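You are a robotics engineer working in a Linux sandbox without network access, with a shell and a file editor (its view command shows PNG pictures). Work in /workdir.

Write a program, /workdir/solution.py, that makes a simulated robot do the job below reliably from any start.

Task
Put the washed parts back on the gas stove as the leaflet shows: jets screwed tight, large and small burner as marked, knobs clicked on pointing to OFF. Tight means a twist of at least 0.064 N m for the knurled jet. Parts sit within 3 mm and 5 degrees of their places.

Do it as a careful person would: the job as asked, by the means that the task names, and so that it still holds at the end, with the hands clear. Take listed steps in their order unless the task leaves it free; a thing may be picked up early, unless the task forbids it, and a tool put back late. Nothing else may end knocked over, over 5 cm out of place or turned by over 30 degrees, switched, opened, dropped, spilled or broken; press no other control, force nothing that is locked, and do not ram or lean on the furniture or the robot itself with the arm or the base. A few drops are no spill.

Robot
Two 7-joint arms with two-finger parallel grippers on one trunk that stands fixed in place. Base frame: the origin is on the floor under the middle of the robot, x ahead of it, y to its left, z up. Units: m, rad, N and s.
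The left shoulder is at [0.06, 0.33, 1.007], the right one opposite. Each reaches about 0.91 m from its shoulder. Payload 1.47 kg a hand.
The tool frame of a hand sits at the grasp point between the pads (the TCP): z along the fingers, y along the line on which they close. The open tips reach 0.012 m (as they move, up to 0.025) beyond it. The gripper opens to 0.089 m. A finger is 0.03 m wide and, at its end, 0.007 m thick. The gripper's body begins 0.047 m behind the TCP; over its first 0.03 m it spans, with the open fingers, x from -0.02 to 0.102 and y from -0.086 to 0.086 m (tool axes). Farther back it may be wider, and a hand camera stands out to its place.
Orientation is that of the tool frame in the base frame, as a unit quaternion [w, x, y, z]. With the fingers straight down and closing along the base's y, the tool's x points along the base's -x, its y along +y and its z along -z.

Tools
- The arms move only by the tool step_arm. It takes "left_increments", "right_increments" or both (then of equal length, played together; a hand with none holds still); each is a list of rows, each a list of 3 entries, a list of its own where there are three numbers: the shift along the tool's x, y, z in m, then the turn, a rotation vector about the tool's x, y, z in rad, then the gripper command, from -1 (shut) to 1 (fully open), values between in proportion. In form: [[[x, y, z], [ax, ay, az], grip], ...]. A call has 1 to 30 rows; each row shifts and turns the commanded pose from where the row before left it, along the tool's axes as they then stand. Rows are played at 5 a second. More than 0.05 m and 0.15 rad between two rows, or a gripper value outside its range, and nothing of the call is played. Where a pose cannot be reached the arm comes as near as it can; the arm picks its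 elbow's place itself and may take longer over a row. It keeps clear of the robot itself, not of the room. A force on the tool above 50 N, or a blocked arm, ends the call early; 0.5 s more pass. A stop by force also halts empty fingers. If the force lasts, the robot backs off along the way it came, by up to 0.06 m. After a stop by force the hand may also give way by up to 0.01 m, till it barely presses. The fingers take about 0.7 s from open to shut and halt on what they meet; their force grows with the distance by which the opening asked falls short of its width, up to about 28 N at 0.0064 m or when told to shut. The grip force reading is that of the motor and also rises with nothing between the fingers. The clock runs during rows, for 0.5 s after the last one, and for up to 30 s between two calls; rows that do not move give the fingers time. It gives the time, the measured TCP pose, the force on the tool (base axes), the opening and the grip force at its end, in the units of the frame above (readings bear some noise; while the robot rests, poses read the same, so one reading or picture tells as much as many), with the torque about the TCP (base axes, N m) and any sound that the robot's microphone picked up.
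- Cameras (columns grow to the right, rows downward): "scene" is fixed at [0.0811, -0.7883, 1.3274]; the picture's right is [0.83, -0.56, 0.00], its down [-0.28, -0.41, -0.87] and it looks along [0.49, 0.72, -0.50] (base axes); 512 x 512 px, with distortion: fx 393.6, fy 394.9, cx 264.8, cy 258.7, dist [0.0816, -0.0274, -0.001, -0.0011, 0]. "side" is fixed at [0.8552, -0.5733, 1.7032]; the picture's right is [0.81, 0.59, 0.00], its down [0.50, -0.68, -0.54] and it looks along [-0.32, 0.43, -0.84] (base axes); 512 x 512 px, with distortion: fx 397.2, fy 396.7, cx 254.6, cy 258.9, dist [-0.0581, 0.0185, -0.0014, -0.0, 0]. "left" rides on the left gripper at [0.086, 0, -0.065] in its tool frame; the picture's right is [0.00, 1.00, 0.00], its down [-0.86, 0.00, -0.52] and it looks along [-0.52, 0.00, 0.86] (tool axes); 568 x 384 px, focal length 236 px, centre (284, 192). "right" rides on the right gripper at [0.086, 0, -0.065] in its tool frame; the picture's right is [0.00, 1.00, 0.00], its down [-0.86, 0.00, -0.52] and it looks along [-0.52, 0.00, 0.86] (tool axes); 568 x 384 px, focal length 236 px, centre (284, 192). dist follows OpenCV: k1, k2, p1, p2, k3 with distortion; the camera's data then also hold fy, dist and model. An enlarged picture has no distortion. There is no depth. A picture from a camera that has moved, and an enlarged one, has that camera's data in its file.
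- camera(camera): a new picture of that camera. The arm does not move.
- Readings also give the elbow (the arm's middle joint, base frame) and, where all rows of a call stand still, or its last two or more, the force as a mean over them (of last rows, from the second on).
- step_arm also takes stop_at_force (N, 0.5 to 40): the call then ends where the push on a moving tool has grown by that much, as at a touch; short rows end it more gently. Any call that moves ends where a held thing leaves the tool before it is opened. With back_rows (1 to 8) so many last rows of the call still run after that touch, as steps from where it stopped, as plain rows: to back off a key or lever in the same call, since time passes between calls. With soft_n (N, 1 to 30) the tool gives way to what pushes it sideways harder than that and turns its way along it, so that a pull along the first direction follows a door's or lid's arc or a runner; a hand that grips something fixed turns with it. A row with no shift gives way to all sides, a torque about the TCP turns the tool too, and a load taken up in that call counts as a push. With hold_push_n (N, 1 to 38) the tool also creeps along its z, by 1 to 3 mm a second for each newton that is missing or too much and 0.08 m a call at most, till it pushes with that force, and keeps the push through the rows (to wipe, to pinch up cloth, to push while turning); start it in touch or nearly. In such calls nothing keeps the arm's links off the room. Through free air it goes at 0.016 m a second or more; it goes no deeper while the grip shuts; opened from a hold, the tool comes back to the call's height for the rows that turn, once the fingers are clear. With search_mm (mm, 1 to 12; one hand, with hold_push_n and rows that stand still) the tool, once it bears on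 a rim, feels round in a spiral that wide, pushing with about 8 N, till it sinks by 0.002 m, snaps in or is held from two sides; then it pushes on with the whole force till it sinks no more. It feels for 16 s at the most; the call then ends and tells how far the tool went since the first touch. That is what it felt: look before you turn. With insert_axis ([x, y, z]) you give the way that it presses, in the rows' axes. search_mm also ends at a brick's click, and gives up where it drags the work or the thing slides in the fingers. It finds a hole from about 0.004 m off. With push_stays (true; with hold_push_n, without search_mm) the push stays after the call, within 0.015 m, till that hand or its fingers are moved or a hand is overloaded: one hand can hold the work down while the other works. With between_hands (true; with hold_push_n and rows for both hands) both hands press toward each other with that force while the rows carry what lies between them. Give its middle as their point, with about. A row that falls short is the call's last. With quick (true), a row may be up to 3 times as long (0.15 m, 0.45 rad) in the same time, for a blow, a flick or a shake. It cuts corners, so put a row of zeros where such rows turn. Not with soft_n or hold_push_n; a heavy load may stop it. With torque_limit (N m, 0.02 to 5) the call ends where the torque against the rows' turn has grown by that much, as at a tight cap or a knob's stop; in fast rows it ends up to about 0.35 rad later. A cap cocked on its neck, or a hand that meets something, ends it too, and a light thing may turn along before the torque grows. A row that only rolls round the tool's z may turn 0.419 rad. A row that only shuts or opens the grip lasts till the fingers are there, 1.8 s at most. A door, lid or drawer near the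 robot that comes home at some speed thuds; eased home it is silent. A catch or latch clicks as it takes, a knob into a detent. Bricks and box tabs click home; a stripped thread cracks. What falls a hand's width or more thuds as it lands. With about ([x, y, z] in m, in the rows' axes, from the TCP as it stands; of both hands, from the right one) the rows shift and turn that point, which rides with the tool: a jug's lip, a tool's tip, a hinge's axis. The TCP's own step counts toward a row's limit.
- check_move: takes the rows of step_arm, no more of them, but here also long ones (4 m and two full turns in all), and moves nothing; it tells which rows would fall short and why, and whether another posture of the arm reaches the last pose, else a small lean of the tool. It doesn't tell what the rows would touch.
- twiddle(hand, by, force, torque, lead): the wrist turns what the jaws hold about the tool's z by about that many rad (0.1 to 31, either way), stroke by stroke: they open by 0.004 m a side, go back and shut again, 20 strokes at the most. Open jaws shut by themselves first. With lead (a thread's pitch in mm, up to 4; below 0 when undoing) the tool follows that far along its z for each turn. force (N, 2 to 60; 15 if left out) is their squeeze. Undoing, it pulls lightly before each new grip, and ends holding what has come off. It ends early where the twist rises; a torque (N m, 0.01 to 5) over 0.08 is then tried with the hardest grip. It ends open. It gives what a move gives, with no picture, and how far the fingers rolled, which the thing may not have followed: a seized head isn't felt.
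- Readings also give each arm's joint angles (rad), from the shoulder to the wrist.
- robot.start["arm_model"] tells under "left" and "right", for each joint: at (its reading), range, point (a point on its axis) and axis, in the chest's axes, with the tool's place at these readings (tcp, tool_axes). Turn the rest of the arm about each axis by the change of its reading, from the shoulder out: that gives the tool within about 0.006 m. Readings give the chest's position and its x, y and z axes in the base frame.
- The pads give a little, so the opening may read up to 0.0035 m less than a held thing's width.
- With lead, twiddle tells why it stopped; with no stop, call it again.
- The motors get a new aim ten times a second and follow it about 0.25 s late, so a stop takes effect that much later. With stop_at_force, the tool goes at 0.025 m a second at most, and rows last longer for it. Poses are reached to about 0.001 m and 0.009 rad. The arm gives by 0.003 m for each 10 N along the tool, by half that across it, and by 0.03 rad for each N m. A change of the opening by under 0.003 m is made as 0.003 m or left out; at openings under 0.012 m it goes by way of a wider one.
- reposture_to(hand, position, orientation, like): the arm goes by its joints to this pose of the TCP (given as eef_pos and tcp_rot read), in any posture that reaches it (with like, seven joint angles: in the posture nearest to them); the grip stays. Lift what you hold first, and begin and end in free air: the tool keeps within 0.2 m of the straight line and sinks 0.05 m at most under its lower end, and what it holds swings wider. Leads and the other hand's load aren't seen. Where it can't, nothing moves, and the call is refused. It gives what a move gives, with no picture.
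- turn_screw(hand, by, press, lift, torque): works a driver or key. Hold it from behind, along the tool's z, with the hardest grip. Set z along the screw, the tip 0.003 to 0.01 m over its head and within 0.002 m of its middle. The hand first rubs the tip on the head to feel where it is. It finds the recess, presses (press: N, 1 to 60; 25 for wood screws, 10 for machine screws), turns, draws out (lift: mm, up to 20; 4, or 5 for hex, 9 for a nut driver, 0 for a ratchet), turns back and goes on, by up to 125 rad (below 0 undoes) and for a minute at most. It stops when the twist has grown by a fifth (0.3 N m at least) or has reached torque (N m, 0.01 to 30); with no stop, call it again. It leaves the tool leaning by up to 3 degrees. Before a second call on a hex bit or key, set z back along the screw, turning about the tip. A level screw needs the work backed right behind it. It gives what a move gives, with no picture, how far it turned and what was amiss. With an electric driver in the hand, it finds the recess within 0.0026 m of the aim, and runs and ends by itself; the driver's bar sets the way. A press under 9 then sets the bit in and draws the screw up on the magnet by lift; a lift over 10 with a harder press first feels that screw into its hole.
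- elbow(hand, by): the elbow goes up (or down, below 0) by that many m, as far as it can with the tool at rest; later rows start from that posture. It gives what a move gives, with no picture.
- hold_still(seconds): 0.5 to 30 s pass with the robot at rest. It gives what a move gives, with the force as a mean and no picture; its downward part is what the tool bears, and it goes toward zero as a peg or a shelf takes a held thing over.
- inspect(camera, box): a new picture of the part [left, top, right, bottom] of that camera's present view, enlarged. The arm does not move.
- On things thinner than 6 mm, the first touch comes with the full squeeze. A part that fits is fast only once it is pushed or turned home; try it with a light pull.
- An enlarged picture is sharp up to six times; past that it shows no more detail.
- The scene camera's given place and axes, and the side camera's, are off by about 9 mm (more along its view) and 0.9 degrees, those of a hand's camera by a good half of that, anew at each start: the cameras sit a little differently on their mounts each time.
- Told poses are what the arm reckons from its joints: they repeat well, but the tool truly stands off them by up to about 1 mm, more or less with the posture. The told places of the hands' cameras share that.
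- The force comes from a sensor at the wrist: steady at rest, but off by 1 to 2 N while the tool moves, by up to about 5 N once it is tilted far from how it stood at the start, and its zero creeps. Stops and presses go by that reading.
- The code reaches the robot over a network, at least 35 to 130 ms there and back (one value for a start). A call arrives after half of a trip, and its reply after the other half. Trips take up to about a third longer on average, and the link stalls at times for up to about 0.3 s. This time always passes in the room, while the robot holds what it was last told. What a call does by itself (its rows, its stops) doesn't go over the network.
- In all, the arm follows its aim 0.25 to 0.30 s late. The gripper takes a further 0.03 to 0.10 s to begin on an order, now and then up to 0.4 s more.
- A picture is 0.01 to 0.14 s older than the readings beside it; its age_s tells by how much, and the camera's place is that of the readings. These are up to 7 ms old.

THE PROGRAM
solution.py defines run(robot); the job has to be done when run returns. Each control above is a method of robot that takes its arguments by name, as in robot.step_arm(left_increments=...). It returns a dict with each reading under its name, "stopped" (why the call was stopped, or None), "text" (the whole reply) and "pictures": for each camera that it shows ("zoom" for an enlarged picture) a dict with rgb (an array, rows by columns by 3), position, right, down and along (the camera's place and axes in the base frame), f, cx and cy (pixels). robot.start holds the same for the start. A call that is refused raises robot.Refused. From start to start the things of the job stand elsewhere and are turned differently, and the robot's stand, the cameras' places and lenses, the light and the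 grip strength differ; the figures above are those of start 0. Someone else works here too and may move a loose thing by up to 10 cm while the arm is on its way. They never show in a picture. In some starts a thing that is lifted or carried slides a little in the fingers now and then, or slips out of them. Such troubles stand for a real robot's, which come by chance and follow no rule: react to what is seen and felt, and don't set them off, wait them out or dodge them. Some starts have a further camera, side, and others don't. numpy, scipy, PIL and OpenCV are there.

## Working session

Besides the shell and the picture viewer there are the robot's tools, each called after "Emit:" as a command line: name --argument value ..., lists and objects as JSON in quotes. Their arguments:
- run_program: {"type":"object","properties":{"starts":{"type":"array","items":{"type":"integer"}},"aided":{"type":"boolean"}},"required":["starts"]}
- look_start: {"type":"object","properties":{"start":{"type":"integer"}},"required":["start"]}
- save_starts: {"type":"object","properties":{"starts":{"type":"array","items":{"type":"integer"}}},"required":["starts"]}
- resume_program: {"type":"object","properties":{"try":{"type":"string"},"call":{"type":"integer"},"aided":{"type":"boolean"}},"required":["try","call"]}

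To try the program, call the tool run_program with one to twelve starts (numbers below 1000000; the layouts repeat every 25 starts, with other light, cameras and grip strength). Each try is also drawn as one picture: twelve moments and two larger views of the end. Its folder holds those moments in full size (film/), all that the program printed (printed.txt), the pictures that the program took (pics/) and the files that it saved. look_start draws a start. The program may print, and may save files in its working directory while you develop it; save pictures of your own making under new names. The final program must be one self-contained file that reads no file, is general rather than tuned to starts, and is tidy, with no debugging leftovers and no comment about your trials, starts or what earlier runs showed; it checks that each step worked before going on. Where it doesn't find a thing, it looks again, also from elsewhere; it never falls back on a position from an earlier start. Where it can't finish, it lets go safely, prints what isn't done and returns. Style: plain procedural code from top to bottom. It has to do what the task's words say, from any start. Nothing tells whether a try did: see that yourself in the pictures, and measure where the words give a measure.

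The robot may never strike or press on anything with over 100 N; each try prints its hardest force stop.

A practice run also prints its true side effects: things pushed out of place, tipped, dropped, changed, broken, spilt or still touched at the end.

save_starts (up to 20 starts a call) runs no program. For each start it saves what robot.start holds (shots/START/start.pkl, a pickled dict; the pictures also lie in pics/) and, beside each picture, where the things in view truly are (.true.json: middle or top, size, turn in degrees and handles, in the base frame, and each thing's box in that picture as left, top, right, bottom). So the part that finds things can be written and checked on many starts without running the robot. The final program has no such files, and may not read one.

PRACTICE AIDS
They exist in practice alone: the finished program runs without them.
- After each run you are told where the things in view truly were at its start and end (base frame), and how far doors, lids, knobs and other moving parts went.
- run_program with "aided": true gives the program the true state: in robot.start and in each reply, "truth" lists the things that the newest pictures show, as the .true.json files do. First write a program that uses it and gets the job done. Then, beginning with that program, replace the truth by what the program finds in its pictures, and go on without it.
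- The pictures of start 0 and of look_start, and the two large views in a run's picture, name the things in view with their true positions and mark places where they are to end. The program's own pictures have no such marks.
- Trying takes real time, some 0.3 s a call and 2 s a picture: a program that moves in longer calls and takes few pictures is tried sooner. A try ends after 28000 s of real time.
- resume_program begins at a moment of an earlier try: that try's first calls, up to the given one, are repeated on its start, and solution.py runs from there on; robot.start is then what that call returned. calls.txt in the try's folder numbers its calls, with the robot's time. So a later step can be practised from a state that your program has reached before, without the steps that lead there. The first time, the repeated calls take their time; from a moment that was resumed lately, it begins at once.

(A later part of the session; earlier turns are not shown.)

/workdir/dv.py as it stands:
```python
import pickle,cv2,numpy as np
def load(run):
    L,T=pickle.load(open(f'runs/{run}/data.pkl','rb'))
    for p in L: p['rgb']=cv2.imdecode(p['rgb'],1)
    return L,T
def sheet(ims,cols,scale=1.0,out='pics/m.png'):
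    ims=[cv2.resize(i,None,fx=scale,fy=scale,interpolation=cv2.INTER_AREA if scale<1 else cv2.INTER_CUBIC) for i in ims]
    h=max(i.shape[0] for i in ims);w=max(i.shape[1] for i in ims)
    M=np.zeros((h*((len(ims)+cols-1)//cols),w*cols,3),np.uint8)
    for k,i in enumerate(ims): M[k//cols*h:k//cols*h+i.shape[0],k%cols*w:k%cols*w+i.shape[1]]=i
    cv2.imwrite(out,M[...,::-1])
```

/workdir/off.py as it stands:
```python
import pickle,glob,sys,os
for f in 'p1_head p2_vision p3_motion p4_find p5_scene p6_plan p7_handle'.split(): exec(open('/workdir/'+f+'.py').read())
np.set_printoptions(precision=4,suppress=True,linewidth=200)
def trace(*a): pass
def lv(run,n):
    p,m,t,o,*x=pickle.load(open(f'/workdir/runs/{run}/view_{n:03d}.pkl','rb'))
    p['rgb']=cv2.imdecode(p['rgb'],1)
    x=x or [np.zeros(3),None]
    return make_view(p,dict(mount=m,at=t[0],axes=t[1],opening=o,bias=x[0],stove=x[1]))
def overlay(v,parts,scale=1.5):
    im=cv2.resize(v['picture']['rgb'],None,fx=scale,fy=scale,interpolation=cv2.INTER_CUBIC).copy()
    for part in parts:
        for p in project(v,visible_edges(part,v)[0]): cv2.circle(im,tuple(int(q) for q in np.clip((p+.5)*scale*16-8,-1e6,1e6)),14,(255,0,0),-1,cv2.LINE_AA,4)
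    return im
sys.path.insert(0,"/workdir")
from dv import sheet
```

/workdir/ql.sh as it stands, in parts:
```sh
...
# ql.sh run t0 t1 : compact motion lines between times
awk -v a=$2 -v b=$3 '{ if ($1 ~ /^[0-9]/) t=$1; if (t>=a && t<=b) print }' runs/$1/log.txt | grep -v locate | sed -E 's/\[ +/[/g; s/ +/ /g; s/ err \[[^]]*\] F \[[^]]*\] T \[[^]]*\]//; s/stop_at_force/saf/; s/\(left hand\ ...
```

```bash
cd /workdir; for s in 4; do grep -E "^#" runs/032_start$s/log.txt | grep -v locate | sed -E 's/\[ +/[/g; s/ +/ /g' | awk '/DROPPED dish/{p=1} /DROPPED .* base/{p=0} p' | grep -E "dish|TROUBLE" | cut -c1-110 | head -14; done;  for s in 2 11 12 14; do grep -E "^#" runs/032_start$s/log.txt | sed -E 's/\[ +/[/g; s/ +/ /g' | awk '/DROPPED dish/{p=1} p' | grep -E "hover dish" | head -1| cut -c1-110; done; grep -E "^#" runs/032_start2/log.txt | grep -v locate | sed -E 's/\[ +/[/g; s/ +/ /g' | awk '/plan.*knob.*6.1214/{p=1} p' | cut -c1-130 | head -30
```

```text
# r DROPPED dish [0.5695 -0.3407 0.872 ]
# r TROUBLE dropped on purpose
# r seen dish[[0.5935 -0.2839 0.7561] l21.3 y-2 s0.41]
# l seen dish[[0.5339 0.2311 0.75 ] l0.4 y-0 s0.64]
# l seen dish[[0.715 0.2283 0.7555] l1.4 y-0 s0.28]
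# l seen dish[[0.716 0.2376 0.7529] l3.3 y0 s0.30]
# l seen dish[[0.7076 0.2405 0.7559] l9.2 y-0 s0.25]
# r !placed dish[[0.6977 -0.1519 0.8091] l18.5 y-2 s0.14] [-1.3887 -1.1703 1.057 ] 0.1441 False ov126
# l seen dish[[0.707 0.2344 0.7674] l14.0 y-104 s0.26]
# l seen dish[[0.7167 0.2336 0.7524] l0.2 y0 s0.37]
# l seen dish[[0.7117 0.246 0.756 ] l4.2 y0 s0.28]
# r plan cost 0.1 gap 8 pick h105 t0 end h30 t0 -> dish[[0.6991 -0.1507 0.808 ] l0.0 y0 s-1.00] 3.3742 2
# r !look dish[[0.535 0.2304 0.7492] l1.5 y-0 s0.88] ov154
# r plan cost 0.1 gap 8 pick h105 t0 end h30 t0 -> dish[[0.6991 -0.1507 0.808 ] l0.0 y0 s-1.00] 3.1802 2
# r !hover dish[[0.6339 -0.3431 0.7842] l30.1 y-2 s0.66] ov136
# l !hover dish[[0.5229 0.186 0.7846] l30.2 y180 s0.56] ov186
# l !hover dish[[0.5266 0.1866 0.7801] l26.2 y168 s0.60] ov140
# r !hover dish[[0.5158 -0.2994 0.7836] l29.3 y12 s0.51] ov142
# r plan cost 0.3 gap 8 pick h-46 t1 end h0 t0 -> knob[[0.6241 -0.1552 0.8111] l0.0 y0 s-1.00] 6.1214 2
# r !look knob[[0.5164 0.0449 0.7498] l0.2 y-47 s0.72] ov371
# r plan cost 0.3 gap 8 pick h-47 t-0 end h0 t0 -> knob[[0.6241 -0.1552 0.8111] l0.0 y0 s-1.00] 5.9114 2
# r !near knob[[0.5163 0.0448 0.7499] l0.2 y-47 s0.59] ov372
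# r !hover knob[[0.5164 0.0448 0.7499] l0.0 y-47 s0.61] ov372
# r !hold knob[[0.5164 0.0455 0.8066] l0.2 y-46 s0.60] moved [-0.7252 -0.6302 0.6512] [0.0609 -0.0524 0.0535] ov373
# r !mate stem[[0.6239 -0.1552 0.8081] l0.0 y0 s0.80] [-0.1331 0.0288 -0. ] ov374
# r !hold knob[[0.6247 -0.1558 0.8371] l0.2 y1 s0.62] moved [0.6591 0.5166 -0.8854] [0.1785 -0.1997 -0.5412] ov375
# r pressed [-4. -1.3 24.3] [-0.751 0.5319 10.9767] 0.2
# r !down knob[[0.6227 -0.1552 0.8256] l0.2 y1 s-1.00] [-1.251 -0.0681 14.4767] False
# r !hold knob[[0.6245 -0.1554 0.8376] l0.2 y0 s0.64] moved [0.4188 -0.0547 -0.7026] [-0.1194 -0.1129 0.0195] ov376
# r pressed [-2.2 -0.3 25. ] [0.1852 0.4067 12.8822] 0.1
# r !down knob[[0.6247 -0.1549 0.8279] l0.4 y0 s-1.00] [0.7852 0.3067 16.7822] False
# r !hold knob[[0.6253 -0.1553 0.8365] l0.4 y1 s0.64] moved [-0.3931 -0.016 0.4889] [0.0131 -0.5089 -0.3687] ov377
# r pressed [-3.5 -1.5 26.8] [0.1027 0.2649 12.1909] 0.0
# r !down knob[[0.6258 -0.1548 0.8273] l0.4 y1 s-1.00] [0.4027 0.3649 16.1909] False
# r !hold knob[[0.6224 -0.1548 0.837 ] l0.6 y-0 s0.63] moved [-0.1818 0.0136 -0.0922] [0.0629 -0.2393 0.1532] ov378
# r pressed [-4. -1.7 26.1] [0.0582 -0.7332 12.3818] 0.1
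# r !down knob[[0.6229 -0.156 0.827 ] l0.1 y-0 s-1.00] [0.1582 -0.7332 15.8818] False
# r !hold knob[[0.6245 -0.1538 0.8368] l0.4 y-0 s0.65] moved [0.1782 0.3713 -0.0181] [0.0873 -0.1528 0.0596] ov379
# r pressed [-3.9 -1.4 24.6] [-0.1563 0.748 12.1037] 0.2
# r !down knob[[0.6242 -0.1535 0.8264] l0.4 y-0 s-1.00] [0.2437 0.148 15.3037] False
# r !hold knob[[0.6248 -0.156 0.8373] l0.4 y0 s0.62] moved [-0.1901 -0.2417 -0.4215] [-0.1355 -0.1899 -0.0999] ov380
# r pressed [-3.5 -1.7 24.4] [0.0939 -0.3318 12.6215] 0.1
# r !down knob[[0.6243 -0.1574 0.8267] l0.2 y0 s-1.00] [0.1939 -0.8318 15.6215] False
# r TROUBLE the knob does not go down into its place
```

```bash
cd /workdir; python - <<'E'
from off import *
sheet([cv2.imread('runs/032_start2/ov_%03d.jpg'%n)[...,::-1] for n in (371,372,373,374,375,376)],3,0.5)
E
grep -n "pressed" runs/032_start2/log.txt | head -1; awk '/!hold knob.*ov375/{p=1} p' runs/032_start2/log.txt | head -16 | sed -E 's/\[ +/[/g; s/ +/ /g; s/ q \[[^]]*\] e[-0-9.]+ est [0-9.]+ \[[^]]*\]//' | cut -c1-200; grep -h pressed runs/02[6-9]*/log.txt runs/03*/log.txt | awk '{print $NF}' | sort -n | awk '{a[NR]=$1} END{print NR, a[1],a[4],a[7],a[8],a[9],a[10],a[int(NR/2)]}'
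```

```text
676:# r pressed [-4.  -1.3 24.3] [-0.751   0.5319 10.9767] 0.2
# r !hold knob[[0.6247 -0.1558 0.8371] l0.2 y1 s0.62] moved [0.6591 0.5166 -0.8854] [0.1785 -0.1997 -0.5412] ov375
 1016.9 r n4 at [0.6241 -0.1555 0.8776] h0 t0 err [0.1 -0.4 0.1] F [0.7 -0.1 0.4] T [0.01 0.1 -0.04] w 10.1 
 1019.7 r n11 at [0.6243 -0.1546 0.8667] h0 t-0 err [0.4 0.2 0.2] F [0.8 -0.3 0.6] T [0.05 0.12 -0.03] w 10.1 {'stop_at_force': 5} 
 1021.1 r n4 at [0.6241 -0.1546 0.8654] h0 t0 err [0.2 0.2 0.9] F [0.9 -0.2 0.4] T [0.02 0.13 -0.03] w 10.1 
 1022.5 r n4 at [0.6242 -0.1549 0.8635] h0 t-0 err [0.3 -0.1 1. ] F [0.7 -0.2 0.6] T [0.04 0.11 -0.03] w 10.1 
 1023.9 r n4 at [0.6242 -0.1549 0.8635] h0 t-0 err [0.3 -0.1 3. ] F [-0.9 -0.7 3.9] T [-0.02 0.18 -0.03] w 10.1 
 1025.2 r n4 at [0.6242 -0.1549 0.8634] h0 t-0 err [0.6 -0. 4.9] F [-2.4 -1.3 7.2] T [-0.06 0.26 -0.04] w 10.1 
 1026.6 r n4 at [0.6241 -0.155 0.8634] h0 t0 err [1.2 0.1 6.9] F [-2.6 -0.8 9.6] T [-0.04 0.29 -0.04] w 10.1 
 1028.0 r n4 at [0.624 -0.155 0.8633] h0 t0 err [1.7 0.2 8.8] F [-2.5 -1.5 12.2] T [-0.09 0.28 -0.04] w 10.1 
 1029.4 r n4 at [0.6238 -0.1551 0.8632] h0 t0 err [2.2 0.3 10.7] F [-1.5 -1.2 14.2] T [-0.07 0.22 -0.03] w 10.1 
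 1030.8 r n4 at [0.6237 -0.1551 0.8632] h0 t0 err [2.6 0.5 12.7] F [-2.7 -1.8 17.3] T [-0.09 0.31 -0.03] w 10.1 
 1032.2 r n4 at [0.6237 -0.155 0.8631] h0 t0 err [3.3 0.9 14.6] F [-4.1 -2.4 20.3] T [-0.11 0.37 -0.05] w 10.1 
 1033.6 r n4 at [0.6235 -0.1548 0.8628] h0 t1 err [4. 1.5 16.3] F [-3.3 -2.2 22.5] T [-0.09 0.34 -0.05] w 10.1 
 1035.0 r n4 at [0.6233 -0.1547 0.8626] h0 t1 err [4.7 2. 18.1] F [-3.2 -1.6 24.9] T [-0.08 0.33 -0.04] w 10.1 
 1037.8 r n11 at [0.6228 -0.1553 0.8661] h0 t0 err [-0.1 -0.4 0.2] F [0.6 0.1 0.4] T [-0.01 0.09 -0.04] w 10.1 
# r pressed [-4. -1.3 24.3] [-0.751 0.5319 10.9767] 0.2
48 0.0 0.1 2.9 3.1 3.2 3.3 4.6
```

View /workdir/pics/m.png

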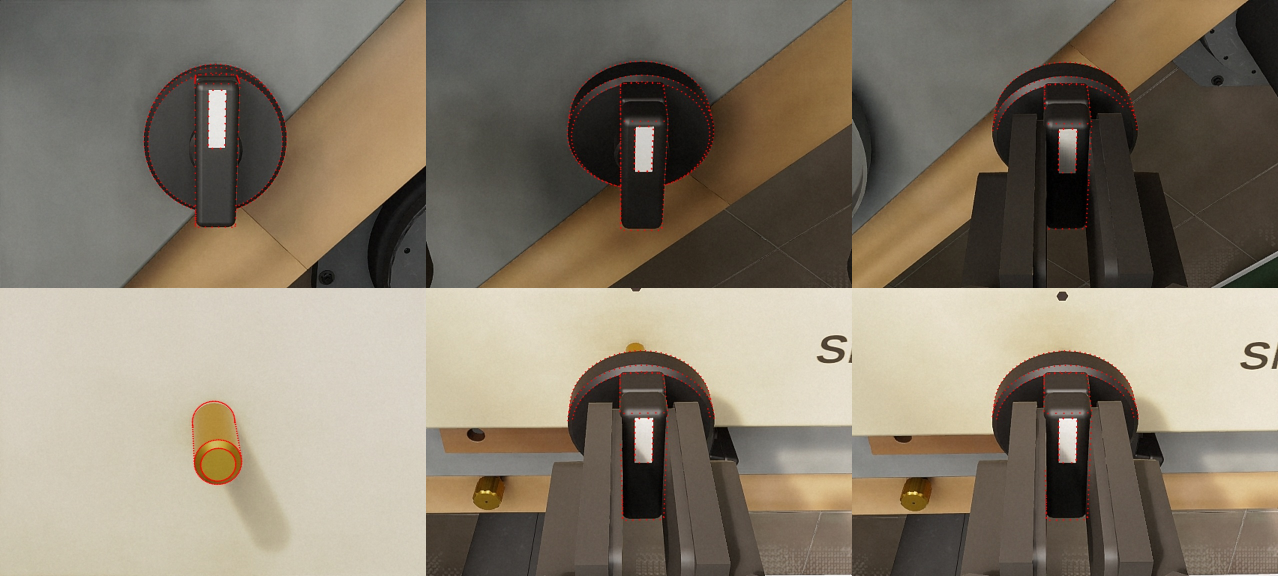

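```bash
cd /workdir; awk '/!hold knob.*ov375/{p=1} p' runs/032_start2/log.txt | python3 -c "
import sys,re
o=[]
for l in sys.stdin:
    m=re.match(r'\s+([\d.]+) [lr] n(\d+) at \[([^\]]*)\].*err \[([^\]]*)\] F \[([^\]]*)\] T \[([^\]]*)\]',l)
    if m:
        F=[float(x) for x in m[5].split()]
        if F[2]>2.5 and (len(o)<2 or F[2]>23): o.append(' '.join(m[3].split())+' F '+' '.join(m[5].split())+' T '+' '.join(m[6].split()[:2]))
    if 'pressed' in l: print(' | '.join(o));o=[]
"; echo; for r in 030_start38 029_start35 029_start36 032_start12; do python3 - runs/$r/log.txt <<'E'
import sys,re
o=[];on=False
for l in open(sys.argv[1]):
    if '!hold knob' in l: o=[]
    m=re.match(r'\s+([\d.]+) [lr] n(\d+) at \[([^\]]*)\].*err \[([^\]]*)\] F \[([^\]]*)\]',l)
    if m:
        F=[float(x) for x in m[5].split()];z=float(m[3].split()[2])
        o.append('%.1f(%.0f,%.0f,%.0f)'%(z*1e3-850,*F))
    if 'pressed' in l: print(' '.join(o[2:14]))
E
done; tail -12 runs/032_start2/log.txt | cut -c1-130; grep -n "" runs/032_start2/calls.txt | awk '$0~/101[5-9]\./' | head -8 | cut -c1-120
```

```text
0.6242 -0.1549 0.8635 F -0.9 -0.7 3.9 T -0.02 0.18 | 0.6242 -0.1549 0.8634 F -2.4 -1.3 7.2 T -0.06 0.26 | 0.6233 -0.1547 0.8626 F -3.2 -1.6 24.9 T -0.08 0.33
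0.6235 -0.1546 0.8642 F 0. -0.2 3.4 T -0.03 0.13 | 0.6235 -0.1546 0.8642 F -0.9 0. 6.7 T -0.01 0.19 | 0.6235 -0.1546 0.8639 F -1.8 -1.1 24.3 T -0.06 0.37 | 0.6236 -0.1547 0.8638 F -1.5 -0.3 25.5 T -0.04 0.33
0.6257 -0.155 0.8637 F 1.1 0.3 2.8 T -0.01 0.1 | 0.6258 -0.155 0.8637 F -0.6 -0.5 6.4 T -0.04 0.2 | 0.6254 -0.1551 0.8637 F -1.4 -1. 24.1 T -0.03 0.34 | 0.6255 -0.1551 0.8636 F -2.7 -1.4 27.1 T -0.05 0.39
0.6227 -0.1562 0.8637 F 0.5 0.1 3. T -0.02 0.11 | 0.6228 -0.1562 0.8637 F -1.2 -0.7 6.1 T -0.04 0.19 | 0.6225 -0.1562 0.8637 F -2. -1. 23.5 T -0.05 0.32 | 0.6226 -0.1561 0.8637 F -3.2 -1.6 26.5 T -0.07 0.39
0.6236 -0.1527 0.8634 F 1.2 0.3 3.1 T -0.02 0.14 | 0.6237 -0.1527 0.8634 F -0.7 -0.4 6.5 T -0.07 0.21 | 0.6235 -0.1526 0.8634 F -3.3 -1.4 25. T -0.13 0.4
0.6243 -0.1568 0.8635 F -0.5 -0.6 4.3 T 0. 0.17 | 0.6243 -0.1568 0.8635 F -0.5 -0.1 6.8 T 0.05 0.17 | 0.6239 -0.1569 0.8635 F -2.8 -1.5 24.8 T -0.01 0.38

14.6(-1,1,1) 12.6(-1,1,0) 10.6(-1,1,0) 8.3(-2,0,0) 6.7(-1,1,1) 4.6(-1,1,1) 2.6(-1,1,0) 1.5(-1,1,3) 1.4(-2,0,6) 1.3(-2,-0,8) 1.3(-3,-1,11) 1.2(-3,-0,14)
14.2(-1,1,1) 12.1(-1,1,1) 10.0(-1,1,1) 8.0(-1,1,1) 5.9(-1,1,1) 4.0(-1,1,1) 1.9(-1,1,1) 1.8(-1,1,3) 1.7(-3,0,6) 1.6(-2,0,8) 1.6(-4,-0,12) 1.5(-5,0,14)
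12.0(-0,0,0) 9.9(-0,0,-0) 8.5(0,0,-0) 6.4(0,0,-0) 4.5(0,-0,0) 2.8(0,0,1) 2.7(-0,0,3) 2.3(1,0,4) 1.4(-2,2,7) 1.3(-2,2,9) 1.2(-2,2,11) 1.1(-2,2,13)
12.7(0,-0,-1) 12.7(-0,-2,2) 12.7(-3,-2,6) 12.6(-3,-1,8) 12.6(-2,-1,10) 3.4(3,1,-1) 1.9(3,1,0) 1.8(-0,-0,4) 1.7(-1,-0,6) 1.7(-1,-1,8) 1.6(-0,-1,11) 1.5(-3,-1,14)
15.3(-0,-0,0) 13.0(-0,0,-0) 10.9(-0,-0,-0) 9.0(-0,-0,-0) 6.9(-0,-0,-0) 4.9(-0,-0,0) 3.4(-0,0,1) 3.3(-1,-0,4) 3.2(-2,-2,7) 3.2(-2,-2,10) 3.1(-4,-2,13) 3.1(-3,-2,15)
16.4(-0,-1,0) 14.2(0,-1,0) 13.7(-0,-0,3) 13.7(-2,1,5) 13.7(-2,0,8) 13.4(-3,1,10) 13.2(-2,2,12) 2.4(2,-3,1) 2.2(-0,-0,4) 2.1(-1,-0,7) 2.1(-0,0,9) 2.0(-1,1,12)
14.8(0,0,-0) 12.9(-1,0,1) 12.7(-2,1,3) 12.5(-3,1,7) 6.2(0,-1,-1) 4.1(0,-0,-1) 1.9(-0,-1,-1) 1.5(-0,0,2) 1.4(-1,1,5) 1.6(-1,1,8) 1.5(-2,2,11) 1.4(-4,2,14)
# r TROUBLE the knob does not go down into its place
  1174.2 r n4 at [ 0.6238 -0.1573  0.8877] h-0 t1 err [ 0.   0.  -0.1] F [ 0.7 -0.2  0.2] T [ 0.03  0.1  -0.03] w 10.1 q [ -2  28 
  1177.8 r n15 at [0.5163 0.0446 0.8658] h-47 t-0 err [-0.1 -0.2 -0.5] F [0.6 0.  0.2] T [-0.01  0.08 -0.03] w 10.1 q [ 23  30  20
  1181.0 r n13 at [0.5161 0.0443 0.8022] h-47 t-0 err [-0.3 -0.5 -0.1] F [0.5 0.2 0.5] T [-0.04  0.09 -0.03] w 10.1 q [ 24  36  18
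  1182.4 r n4 at [0.516  0.0445 0.8022] h-47 t-0 err [-0.4 -0.3 -0.1] F [0.6 0.1 0.4] T [-0.01  0.09 -0.02] w 10.1 q [ 24  36  18 
  1183.8 r n4 at [0.516  0.0445 0.8022] h-47 t-0 err [-0.8 -0.7 -0.1] F [0.6 0.1 0.4] T [-0.02  0.09 -0.02] w 10.1 q [ 24  36  18 
  1185.0 r n3 at [0.5173 0.0452 0.7943] h-47 t-0 err [ 0.1 -0.3 -0.4] F [0.6 0.2 0.4] T [-0.04  0.1  -0.02] w 10.1 q [ 24  37  18 
  1187.0 r n7 at [0.5174 0.0451 0.79  ] h-47 t0 err [ 0.2 -0.4  1.3] F [1.  0.2 2.4] T [-0.04  0.06 -0.03] w 10.1 q [ 25  37  17  
  1188.2 r n2 at [0.5174 0.0452 0.7884] h-47 t0 err [ 0.2 -0.3 -0.3] F [0.7 0.  0.5] T [ 0.    0.1  -0.03] w 19.9 q [ 25  37  17  
  1189.6 r n4 at [0.5169 0.0449 0.8039] h-47 t0 err [-0.3 -0.6  0.2] F [0.5 0.  0.3] T [ 0.01  0.09 -0.03] w 19.9 q [ 24  36  18  
  1191.6 r n7 at [0.5169 0.0451 0.8081] h-47 t0 err [-0.3 -0.4  0. ] F [0.6 0.1 0.2] T [-0.03  0.1  -0.04] w 19.9 q [ 24  35  18  
  1194.2 r n7 at [0.5169 0.0451 0.8082] h-47 t0 err [-0.3 -0.4  0.1] F [0.6 0.1 0.3] T [-0.01  0.09 -0.02] w 88.8 q [ 24  35  18  
716:716 1015.0 s inspect
717:717 1016.9 s step_arm
718:718 1019.7 s step_arm
```

```bash
cd /workdir && ls && wc -l p*.py dbg.py && cat mk.sh
```

```text
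a.txt
b.txt
ba.py
ba2.py
bak030
body.py
c.txt
cases.pkl
cases.py
col.py
dbg.py
det.py
drop.py
dry.py
dry2.py
dry3.py
dry_a.txt
dry_b.txt
dv.py
dv2.py
exp.py
exp2.py
exp3.py
idn.py
kfit.py
lg.sh
lib0.py
mk.sh
mont.py
mounts.pkl
off.py
old_p7.txt
p1_head.py
p2_vision.py
p3_motion.py
p4_find.py
p5_scene.py
p6_plan.py
p7_handle.py
pics
ptest.py
ql.sh
rh.py
runs
shots
sol_021.py
sol_030.py
solution.py
st.py
st2.py
start0
sub.py
t1.py
t10.py
t11.py
t12.py
t2.py
t3.py
t4.py
t5.py
t6.py
t7.py
t8.py
t9.py
tr.py
v0.py
va.py
vb.py
  108 p1_head.py
  324 p2_vision.py
  245 p3_motion.py
  112 p4_find.py
  198 p5_scene.py
  167 p6_plan.py
  490 p7_handle.py
   41 ptest.py
   54 dbg.py
 1739 total
#!/bin/bash
# usage: mk.sh [extra.py]  (dev build)
cd /workdir && cat p1_head.py p2_vision.py p3_motion.py p4_find.py p5_scene.py p6_plan.py $(ls p7_*.py 2>/dev/null) dbg.py "$@" > solution.py && python -c "import ast;ast.parse(open('solution.py').read())"
```

```bash
cd /workdir && cat p1_head.py p3_motion.py
```

```text
"""Put the washed parts back on the two-burner gas stove, in the order of its leaflet."""
import contextlib
import functools
import itertools

import cv2
import numpy as np
from scipy.optimize import least_squares
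from scipy.spatial.transform import Rotation

MM = 0.001
UP = np.array([0.0, 0.0, 1.0])
CELL = 2 * MM  # of the height map
HEADROOM = 0.012  # between the travelling hand or its load and the things under it

# The robot.
FULL_OPENING = 0.0888
MAX_STRETCH = 0.638  # shoulder to wrist; the straight arm measures 0.649
MAX_TWIST = 160  # degrees between the camera's side of the hand and the way out from the shoulder
CAMERA_AT = np.array([0.086, 0.0, -0.065])  # tool frame
CAMERA_LOOKS = np.array([-0.5182, 0.0, 0.8553])
LOOK_DOWN = 31.2  # tilt of the tool at which its camera looks straight down

# Shapes in mm. A part's frame has its origin in the middle of its underside and z up its axis.
# "outline" is the cut (radius, height) of the turned body, "blocks" are (x0, x1, y0, y1, z0, z1).
SHAPES = {
    "post": dict(outline=[(0, 0), (13, 0), (13, 13), (12, 14), (5.1, 14), (4.1, 13), (4.1, 3), (0, 3)]),
    "stem": dict(outline=[(0, 0), (3, 0), (3, 15.2), (2.2, 16), (0, 16)]),
    "jet": dict(outline=[(0, 0), (2.8, 0), (3.5, 0.7), (3.5, 5.5), (6.5, 5.5), (7.2, 6.6), (7.2, 16.4), (6.5, 17.5),
                         (0.7, 17.5), (0.7, 16), (0, 16)]),
    "dish": dict(outline=[(13.8, 0), (68, 0), (68, 13), (66.2, 13), (63.6, 4), (13.8, 3)]),
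    "large base": dict(outline=[(13.7, 0), (18, 0), (18, 19), (29, 25), (29, 30), (23.4, 30), (23.4, 33), (22.4, 34),
                                (21.4, 34), (20.7, 30), (13.7, 30)]),
    "small base": dict(outline=[(13.7, 0), (18, 0), (18, 19), (22, 25), (22, 30), (16.4, 30), (16.4, 33), (15.4, 34),
                                (14.4, 34), (13.7, 30)]),
    "large ring": dict(outline=[(24.8, 0), (28.8, 0), (29, 10.2), (28.2, 11), (24.8, 11), (24.1, 10.2), (24.1, 0.7)]),
    "small ring": dict(outline=[(17.8, 0), (21.8, 0), (22, 10.2), (21.2, 11), (17.8, 11), (17.1, 10.2), (17.1, 0.7)]),
    "large cap": dict(outline=[(0, 0), (22.2, 0), (23.4, 1.2), (23.4, 5.7), (29.4, 5.7), (29.4, 10.4), (28.4, 11.6),
                               (0, 11.7)]),
    "small cap": dict(outline=[(0, 0), (15.2, 0), (16.4, 1.2), (16.4, 5.7), (22.4, 5.7), (22.4, 10.4), (21.4, 11.6),
                               (0, 11.7)]),
    "support": dict(outline=[(69.2, 1), (75.8, 1), (75.8, 8), (69.2, 8)],
                    blocks=[(22, 76, -3.5, 3.5, 56, 64), (69.5, 76, -3.5, 3.5, 8, 64)], copies=4),
    "knob": dict(outline=[(4.2, 0), (18, 0), (18, 6), (16.9, 7.1), (0, 7.1), (0, 6), (3.3, 6), (3.3, 0.9)],
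                 blocks=[(-16.5, 16.5, -4.9, 4.9, 7.1, 20.9), (2.6, 15.2, -1.9, 1.9, 20.9, 21.1)]),
}
# Where a part's colour is judged: radius and height as shares of its own.
SKINS = dict(jet=(0.4, 0.6), dish=(0.6, 0.3), base=(0.88, 0.88), ring=(0.91, 1.0), cap=(0.88, 1.0), support=(0.95, 0.12),
             knob=(0.7, 0.36))

# The stove, in its own frame: the origin lies on its top between the burners, x points to its back.
WORKTOP_GUESS = 0.74  # where the search for the stove begins; the height is then measured
FREE_AIR = WORKTOP_GUESS + 0.26  # from this height on the hand is well above everything
TABLE, MAT = -0.068, -0.058
POSTS = [(0, 0.0917, 0), (0, -0.0917, 0)]
STEMS = [(-0.126, 0.046, 0), (-0.126, -0.046, 0)]
LABELS = [(-0.13, 0.13, 0), (-0.13, -0.13, 0)]
# Flat things round it as (x0, x1, y0, y1, top): mat, jet holder, gas inlet and the stove's body.
SLABS = [(-0.244, 0.106, -0.485, 0.485, MAT), (-0.222, -0.196, -0.042, 0.042, MAT + 0.006),
         (0.08, 0.1, -0.16, -0.11, -0.015), (-0.159, 0.081, -0.19, 0.19, 0.0)]
LEAFLET = (0.12, 0.33)  # it leans back from behind this x, within this y to either side
STOPOVERS = [(-0.125, 0.165), (-0.125, -0.165), (-0.11, 0.12), (-0.11, -0.12), (-0.08, 0.0)]

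# Ways to search the worktop: the camera's places, the levels on which parts are sought, how far round the mat,
# and the angles at which a fallen part may lean on something or lie on its side.
FIRST_SEARCH = dict(rows=(-0.25, -0.1, 0.03), columns=(0.36, 0.12, -0.12, -0.36), height=0.31,
                    levels=[MAT], reach=0.06, leans={})
WIDE_SEARCH = dict(rows=(-0.33, -0.2, -0.07, 0.06), columns=(0.48, 0.24, 0.04, -0.04, -0.24, -0.48), height=0.26,
                   levels=[MAT, 0], reach=0.16,
                   leans=dict(dish=(15, 27, 39), support=(14, 26, 38), base=(40, 66, 81), ring=(42,), cap=(42,)))

STOCK = {"support": 2, "dish": 2, "large base": 1, "small base": 1, "large ring": 1, "small ring": 1, "large cap": 1,
         "small cap": 1, "knob": 2, "jet": 2}

# How each part is held (mm, degrees): the band of heights that the pads should cover, how low a finger may reach
# (within what span of its middle), the tilts of the tool against the part's axis, the width between the pads, where
# they sit (along the tool's x and y) if off the axis, and the turns of the whole grip (about the part's x and z).
GRIPS = dict(
    jet=dict(band=(6, 16), lowest=4.2, tilts=(0, 10, 20, 30, -10, 86, 90, 176, 180, -176), width=15),
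    dish=dict(band=(7, 13), lowest=5.5, tilts=(0,), width=5, off=[(0, 66), (0, -66)]),
    base=dict(band=(25, 30), lowest=10, tilts=(0, 10, 20, 30, 40, -10)),
    ring=dict(band=(2, 10), lowest=1.5, tilts=(0, 10, 17, 24, 30, -10)),
    cap=dict(band=(6, 10.5), lowest=1.5, tilts=(0, 10, 17, 24, 30, -10)),
    support=dict(band=(56, 64), lowest=44, tilts=(0, 10, 20, 30, 40, 50), width=7, off=[(-45, 0)]),
    knob=dict(band=(16, 21.5), lowest=15.5, tilts=(0,), width=10, turns=[(0, 0), (0, 180)]),
)
# Grips that only serve to get a part out of an awkward place, to a stopover on the stove's top.
MAKESHIFT_GRIPS = dict(
    jet=[dict(band=(8, 15), lowest=-20, tilts=(-20, 62, 74, 106, 118, 152, 164, -164), width=15),
         dict(band=(6.25, 11.25), lowest=-20, tilts=(90,), width=17.5, turns=[(90, 0)])],
    knob=[dict(band=(16, 21.5), lowest=15.5, span=4.5, tilts=(12, -12, 24, -24), width=10, turns=[(0, 0), (0, 180)]),
          dict(band=(2, 6), lowest=1.2, tilts=(0, 12), width=36, turns=[(0, yaw) for yaw in range(0, 360, 30)])],
    base=[dict(band=(25, 30), lowest=-20, tilts=(-60, -45, 50, 62, 75))],
)
BASE_FOOT, BASE_RIGHTING = 18 * MM, 20  # a burner base's foot radius, and a lean from which it drops back onto the foot

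# How each part sits on the stove (mm): the piece it goes on or round, the height of its underside over the stove's
# top, and how far above that place it first meets the piece.
SEATS = dict(jet=("post", 11.3, 3), dish=("post", 0, 26), base=("post", 3, 23), ring=("base", 33, 4), cap=("ring", 38.3, 6),
             support=("dish", -1, 52), knob=("stem", 3, 13))
JET_PITCH, JET_TURNS = 1 * MM, 3
TIGHT = 0.075  # N m
NUDGES = [(0, 0), (0, 0), (1.5, 0), (-1.5, 0), (0, 1.5), (0, -1.5)]  # mm, tried in turn if a part jams on its way down
MAX_TRIES = 8  # moves of a part toward one seat
LOOK_BACK = dict(support=0.03, dish=0.05)
# The edge scores from which a fit counts: for a part that is searched for, and for one seen just where it is expected.
SURE = dict(jet=0.33, dish=0.48, base=0.39, ring=0.36, cap=0.42, support=0.41, knob=0.35)
LIKELY = dict(jet=0.25, dish=0.33, base=0.3, ring=0.28, cap=0.25, support=0.38, knob=0.3)


# ---------------------------------------------------------------- arm motion

class Trouble(Exception):
    """A step did not work out."""


def tool_rot(heading, tilt):
    """Fingers down with the camera's side toward the heading, then the tips swung that way by the tilt (degrees)."""
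    return turn(UP * np.radians(heading)) @ np.diag([1.0, -1.0, -1.0]) @ turn([0, np.radians(tilt), 0])


def heading_of(rot):
    return np.degrees(np.arctan2(rot[0, 1], -rot[1, 1]))


def tilt_of(rot):
    return np.degrees(np.arctan2(rot[2, 0], -rot[2, 2]))


def wrapped(angle):
    return (angle + 180) % 360 - 180


def outward(hand, point):
    """The heading from the hand's shoulder to a point."""
    return np.degrees(np.arctan2(point[1] - hand["shoulder"][1], point[0] - hand["shoulder"][0]))


def dot(a, b):
    return (a * b).sum(axis=-1, keepdims=True)


def posture(hand, pos, rot):
    """For tool poses: the distance from shoulder to wrist, and the wrist's swivel, bend and twist in degrees."""
    z = rot[..., 2]
    flange = pos - 0.2467 * z - hand["shoulder"]
    forearm = flange
    stretch = np.linalg.norm(flange - 0.076 * unit(flange - dot(flange, z) * z), axis=-1)
    for _ in range(3):
        ahead = unit(forearm - dot(forearm, z) * z)
        wrist = flange - 0.076 * ahead
        span = np.linalg.norm(wrist, axis=-1, keepdims=True)
        dip = np.arccos(np.clip((0.0347 + span ** 2) / (0.7024 * span), -1, 1)) + 0.2225
        dip -= np.arcsin(wrist[..., 2:] / span)
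        out = unit(wrist * [1, 1, 0])
        forearm, under = out * np.cos(dip) - UP * np.sin(dip), -out * np.sin(dip) - UP * np.cos(dip)
    swivel = np.arctan2(dot(z, np.cross(UP, out)), dot(z, under))
    bend = np.arccos(np.clip(dot(z, forearm), -1, 1))
    twist = np.arctan2(dot(ahead, rot[..., 1]), dot(ahead, rot[..., 0]))
    return (stretch, *np.degrees([swivel, bend, twist])[..., 0])


def strain(hand, pos, rot, slack=0):
    """How awkward tool poses are for the arm: about 0 when easy, infinite past its limits and the slack (mm, degrees)."""
    stretch, swivel, bend, twist = posture(hand, pos, rot)
    cost = (np.maximum(stretch - 0.6, 0) / 0.06) ** 2 + (np.maximum(35 - bend, 0) / 20) ** 2
    cost += (twist / 150) ** 2 + (swivel / 130) ** 2
    excess = [(0.24 - stretch) / MM, (stretch - MAX_STRETCH) / MM, 15 - bend, abs(swivel) - 125, abs(twist) - MAX_TWIST]
    return np.where(np.max(excess, axis=0) < slack, cost, np.inf)


def within_reach(hand, pos, rot):
    """The position, drawn in toward the shoulder if the arm would fall short of it."""
    inward = unit((hand["shoulder"] - pos) * [1, 1, 0])
    for _ in range(10):
        excess = posture(hand, pos, rot)[0] - MAX_STRETCH - 3 * MM
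        if excess < 0.1 * MM:
            break
        pos = pos + excess * inward
    return pos


def read(hand, reply):
    """Take over the readings of a reply."""
    name = hand["name"]
    w, x, y, z = reply[name + "_tcp_rot"]
    hand.update(at=reply[name + "_eef_pos"] + hand["bias"], axes=Rotation.from_quat([x, y, z, w]).as_matrix(),
                opening=reply[name + "_width"], force=np.array(reply[name + "_wrist_force"], float),
                torque=np.array(reply[name + "_wrist_torque"], float), joints=reply[name + "_joint angles"],
                reply=reply)


def resync(hand, share=1.0):
    """Draw the pose that the hand is believed to be told toward the one that it reads."""
    error = Rotation.from_matrix(hand["axes"] @ hand["rot"].T).as_rotvec()
    hand["pos"] = hand["pos"] + share * (hand["at"] - hand["pos"])
    hand["rot"] = turn(share * error) @ hand["rot"]


def grip_for(opening):
    return float(np.clip(2 * opening / FULL_OPENING - 1, -1, 1))


def play(hand, poses, **options):
    """Take the hand through closely spaced poses. Returns False if it was stopped or fell short."""
    steps = []
    for (pos0, rot0), (pos, rot) in zip([(hand["pos"], hand["rot"])] + poses, poses):
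        spin = Rotation.from_matrix(rot @ rot0.T).as_rotvec()
        count = int(max(np.linalg.norm(pos - pos0) / 0.045, np.linalg.norm(spin) / 0.149)) + 1
        steps += [(pos - (pos - pos0) * t, turn(-spin * t) @ rot) for t in np.arange(count)[::-1] / count]
    for first in range(0, len(steps), 30):
        rows, start = [], hand["pos"]
        for pos, rot in steps[first:first + 30]:
            rows.append([(hand["rot"].T @ (pos - hand["pos"])).tolist(),
                         Rotation.from_matrix(hand["rot"].T @ rot).as_rotvec().tolist(), hand["grip"]])
            hand["pos"], hand["rot"] = pos, rot
        reply = hand["robot"].step_arm(**{hand["name"] + "_increments": rows}, **options)
        read(hand, reply)
        trace(hand, "play", len(rows), options)
        if reply["stopped"] or "out of reach" in reply["text"]:
            way = unit(hand["pos"] - start)
            on_line = start + way * ((hand["at"] - start) @ way)
            told = hand["rot"]
            resync(hand)
            if "stop_at_force" in options and np.linalg.norm(on_line - hand["at"]) < 3 * MM:
                hand["pos"], hand["rot"] = on_line, told
            return False
    return True


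def line(hand, pos, rot=None, step=0.035, start=None):
    """Poses along a straight line, as far as the arm reaches; the wrist turns the way that keeps clear of its stop."""
    pos0, rot0 = start or (hand["pos"], hand["rot"])
    rot = rot0 if rot is None else rot
    twist0 = wrapped(heading_of(rot0) - outward(hand, pos0))
    if np.allclose(rot0, hand["rot"]):
        twist0 += 360 * np.round((hand["side"] * np.degrees(hand["joints"][6]) - twist0) / 360)
    sweep = outward(hand, pos) + wrapped(heading_of(rot) - outward(hand, pos)) - outward(hand, pos0) - twist0
    spin = UP * np.radians(0 if rot is rot0 else sweep)
    rest = Rotation.from_matrix((turn(spin) @ rot0).T @ rot).as_rotvec()
    count = int(max(np.linalg.norm(pos - pos0) / step, (np.linalg.norm(spin) + np.linalg.norm(rest)) / 0.145)) + 1
    poses = [(pos0 + (pos - pos0) * t, turn(spin * t) @ rot0 @ turn(rest * t)) for t in np.arange(1, count + 1) / count]
    return [(within_reach(hand, *pose), pose[1]) for pose in poses]


def ways_to(hand, pos, rot):
    """Lists of poses that lead to a pose: the straight way, then ways with the tool more and more upright meanwhile."""
    start = (hand["pos"], hand["rot"])
    yield [start] + line(hand, pos, rot, 0.03)
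    for most in (35, 20, 0):
        first, last = ((p, tool_rot(heading_of(r), min(tilt_of(r), most))) for p, r in (start, (pos, rot)))
        yield [start] + line(hand, *first) + line(hand, *last, 0.03, first) + line(hand, pos, rot, 0.03, last)


def least_bend(hand, poses):
    """How near to straight the wrist comes at these poses; passing through straight would flip it over."""
    return posture(hand, *map(np.array, zip(*poses)))[2].min()


def follow(hand, *legs, free=True):
    """Move along lists of poses, with a pause after each, and come to rest; free tells that nothing holds the hand."""
    poses = [pose for leg in legs for pose in leg + leg[-1:]]
    if not play(hand, poses + poses[-1:] * 2):
        raise Trouble("the %s arm was stopped on its way" % hand["name"])
    if free and np.linalg.norm(hand["at"] - hand["pos"]) > 1.5 * MM:
        resync(hand, 0.5)


def move(hand, pos, rot=None, step=0.035):
    follow(hand, line(hand, pos, rot, step))


def rise(hand, z):
    """Go straight up to that height, if the hand is lower."""
    if hand["pos"][2] < z:
        move(hand, np.r_[hand["pos"][:2], z], step=0.02)


def feel(hand, pos, force, step):
    """Go straight up or down to a position until something pushes back. Returns whether it got there."""
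    plumb = (np.r_[pos[:2], hand["pos"][2]], hand["rot"])
    return play(hand, line(hand, pos, step=step, start=plumb), stop_at_force=force)


def elbow_out(hand):
    """How far the elbow stands to the side of the upright plane through shoulder and wrist."""
    out = unit((hand["at"] - 0.25 * hand["axes"][:, 2] - hand["shoulder"]) * [1, 1, 0])
    return np.cross(UP, out) @ (hand["reply"][hand["name"] + "_elbow"] - hand["shoulder"])


def unwind(hand, limit):
    """Restore the arm's usual posture, elbow on top, if the upper arm has turned past the limit; posture() counts on it."""
    robot, side = hand["robot"], hand["side"]
    if hand["holds"]:
        if abs(elbow_out(hand)) > 0.1:
            read(hand, robot.elbow(hand=hand["name"], by=0.2))
            trace(hand, "play", 0, "ELBOW")
    elif abs(hand["joints"][2]) > limit or hand["joints"][5] < 0:
        if hand["pos"][2] < FREE_AIR:
            play(hand, line(hand, np.r_[hand["pos"][:2], FREE_AIR], step=0.02))
        if hand["pos"][2] > FREE_AIR - 0.08:
            pos, rot = hand["pos"], hand["rot"]
            _, swivel, bend, twist = posture(hand, pos, rot)
            like = np.radians([-side * outward(hand, pos - 0.25 * rot[:, 2]), 15, 0, 110, -side * swivel, bend, side * twist])
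            with contextlib.suppress(robot.Refused):
                read(hand, robot.reposture_to(hand=hand["name"], position=(pos - hand["bias"]).tolist(), like=like.tolist(),
                                              orientation=np.roll(Rotation.from_matrix(rot).as_quat(), 1).tolist()))
                resync(hand)
            trace(hand, "play", 0, "REPOSTURE")


def fly(hand, pos, rot):
    """Make a long move through free air."""
    unwind(hand, 0.3)
    move(hand, pos, rot)


def set_jaws(hand, opening):
    """Open the jaws that wide, or with 0 shut them on what lies between."""
    hand["grip"] = grip_for(opening)
    play(hand, [(hand["pos"], hand["rot"])] * 2)


def photograph(hand, point, radius):
    """An enlarged view of what lies within the radius of a point, through the hand's camera."""
    rot = hand["axes"]
    told = dict(position=hand["at"] + rot @ CAMERA_AT, right=rot[:, 1], along=rot @ CAMERA_LOOKS,
                down=np.cross(rot @ CAMERA_LOOKS, rot[:, 1]))
    eye, axes = mounted(told, hand["mount"])
    local = axes @ (point - eye)
    rows, cols = hand["lens"]["rgb"].shape[:2]
    scale = hand["lens"]["f"] / max(local[2], 0.03)
    half = np.clip(radius * scale * np.linalg.norm(local) / max(local[2], 0.03), rows / 12, rows / 2)
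    half = np.array([half * cols / rows, half])
    centre = np.clip(local[:2] * scale + [hand["lens"]["cx"], hand["lens"]["cy"]], half, [cols, rows] - half)
    box = np.clip(np.rint(np.r_[centre - half, centre + half]), 0, [cols, rows, cols, rows])
    picture = hand["robot"].inspect(camera=hand["name"], box=[int(n) for n in box])["pictures"]["zoom"]
    return make_view(picture, hand)


def aimed(point, rot, distance):
    """The TCP position at which the hand's camera looks at the point from that distance."""
    return point - rot @ (CAMERA_AT + CAMERA_LOOKS * distance)


def make_hand(robot, name):
    start = robot.start
    shoulder = np.array(start["chest position"]) + start["arm_model"][name]["point"][1]
    hand = dict(robot=robot, name=name, side=1 if name == "left" else -1, shoulder=shoulder, grip=1.0,
                mount=np.zeros(6), bias=np.zeros(3), centre=0.0, lens=start["pictures"][name], stove=None, holds=None)
    read(hand, start)
    hand.update(pos=hand["at"], rot=hand["axes"])
    return hand
```

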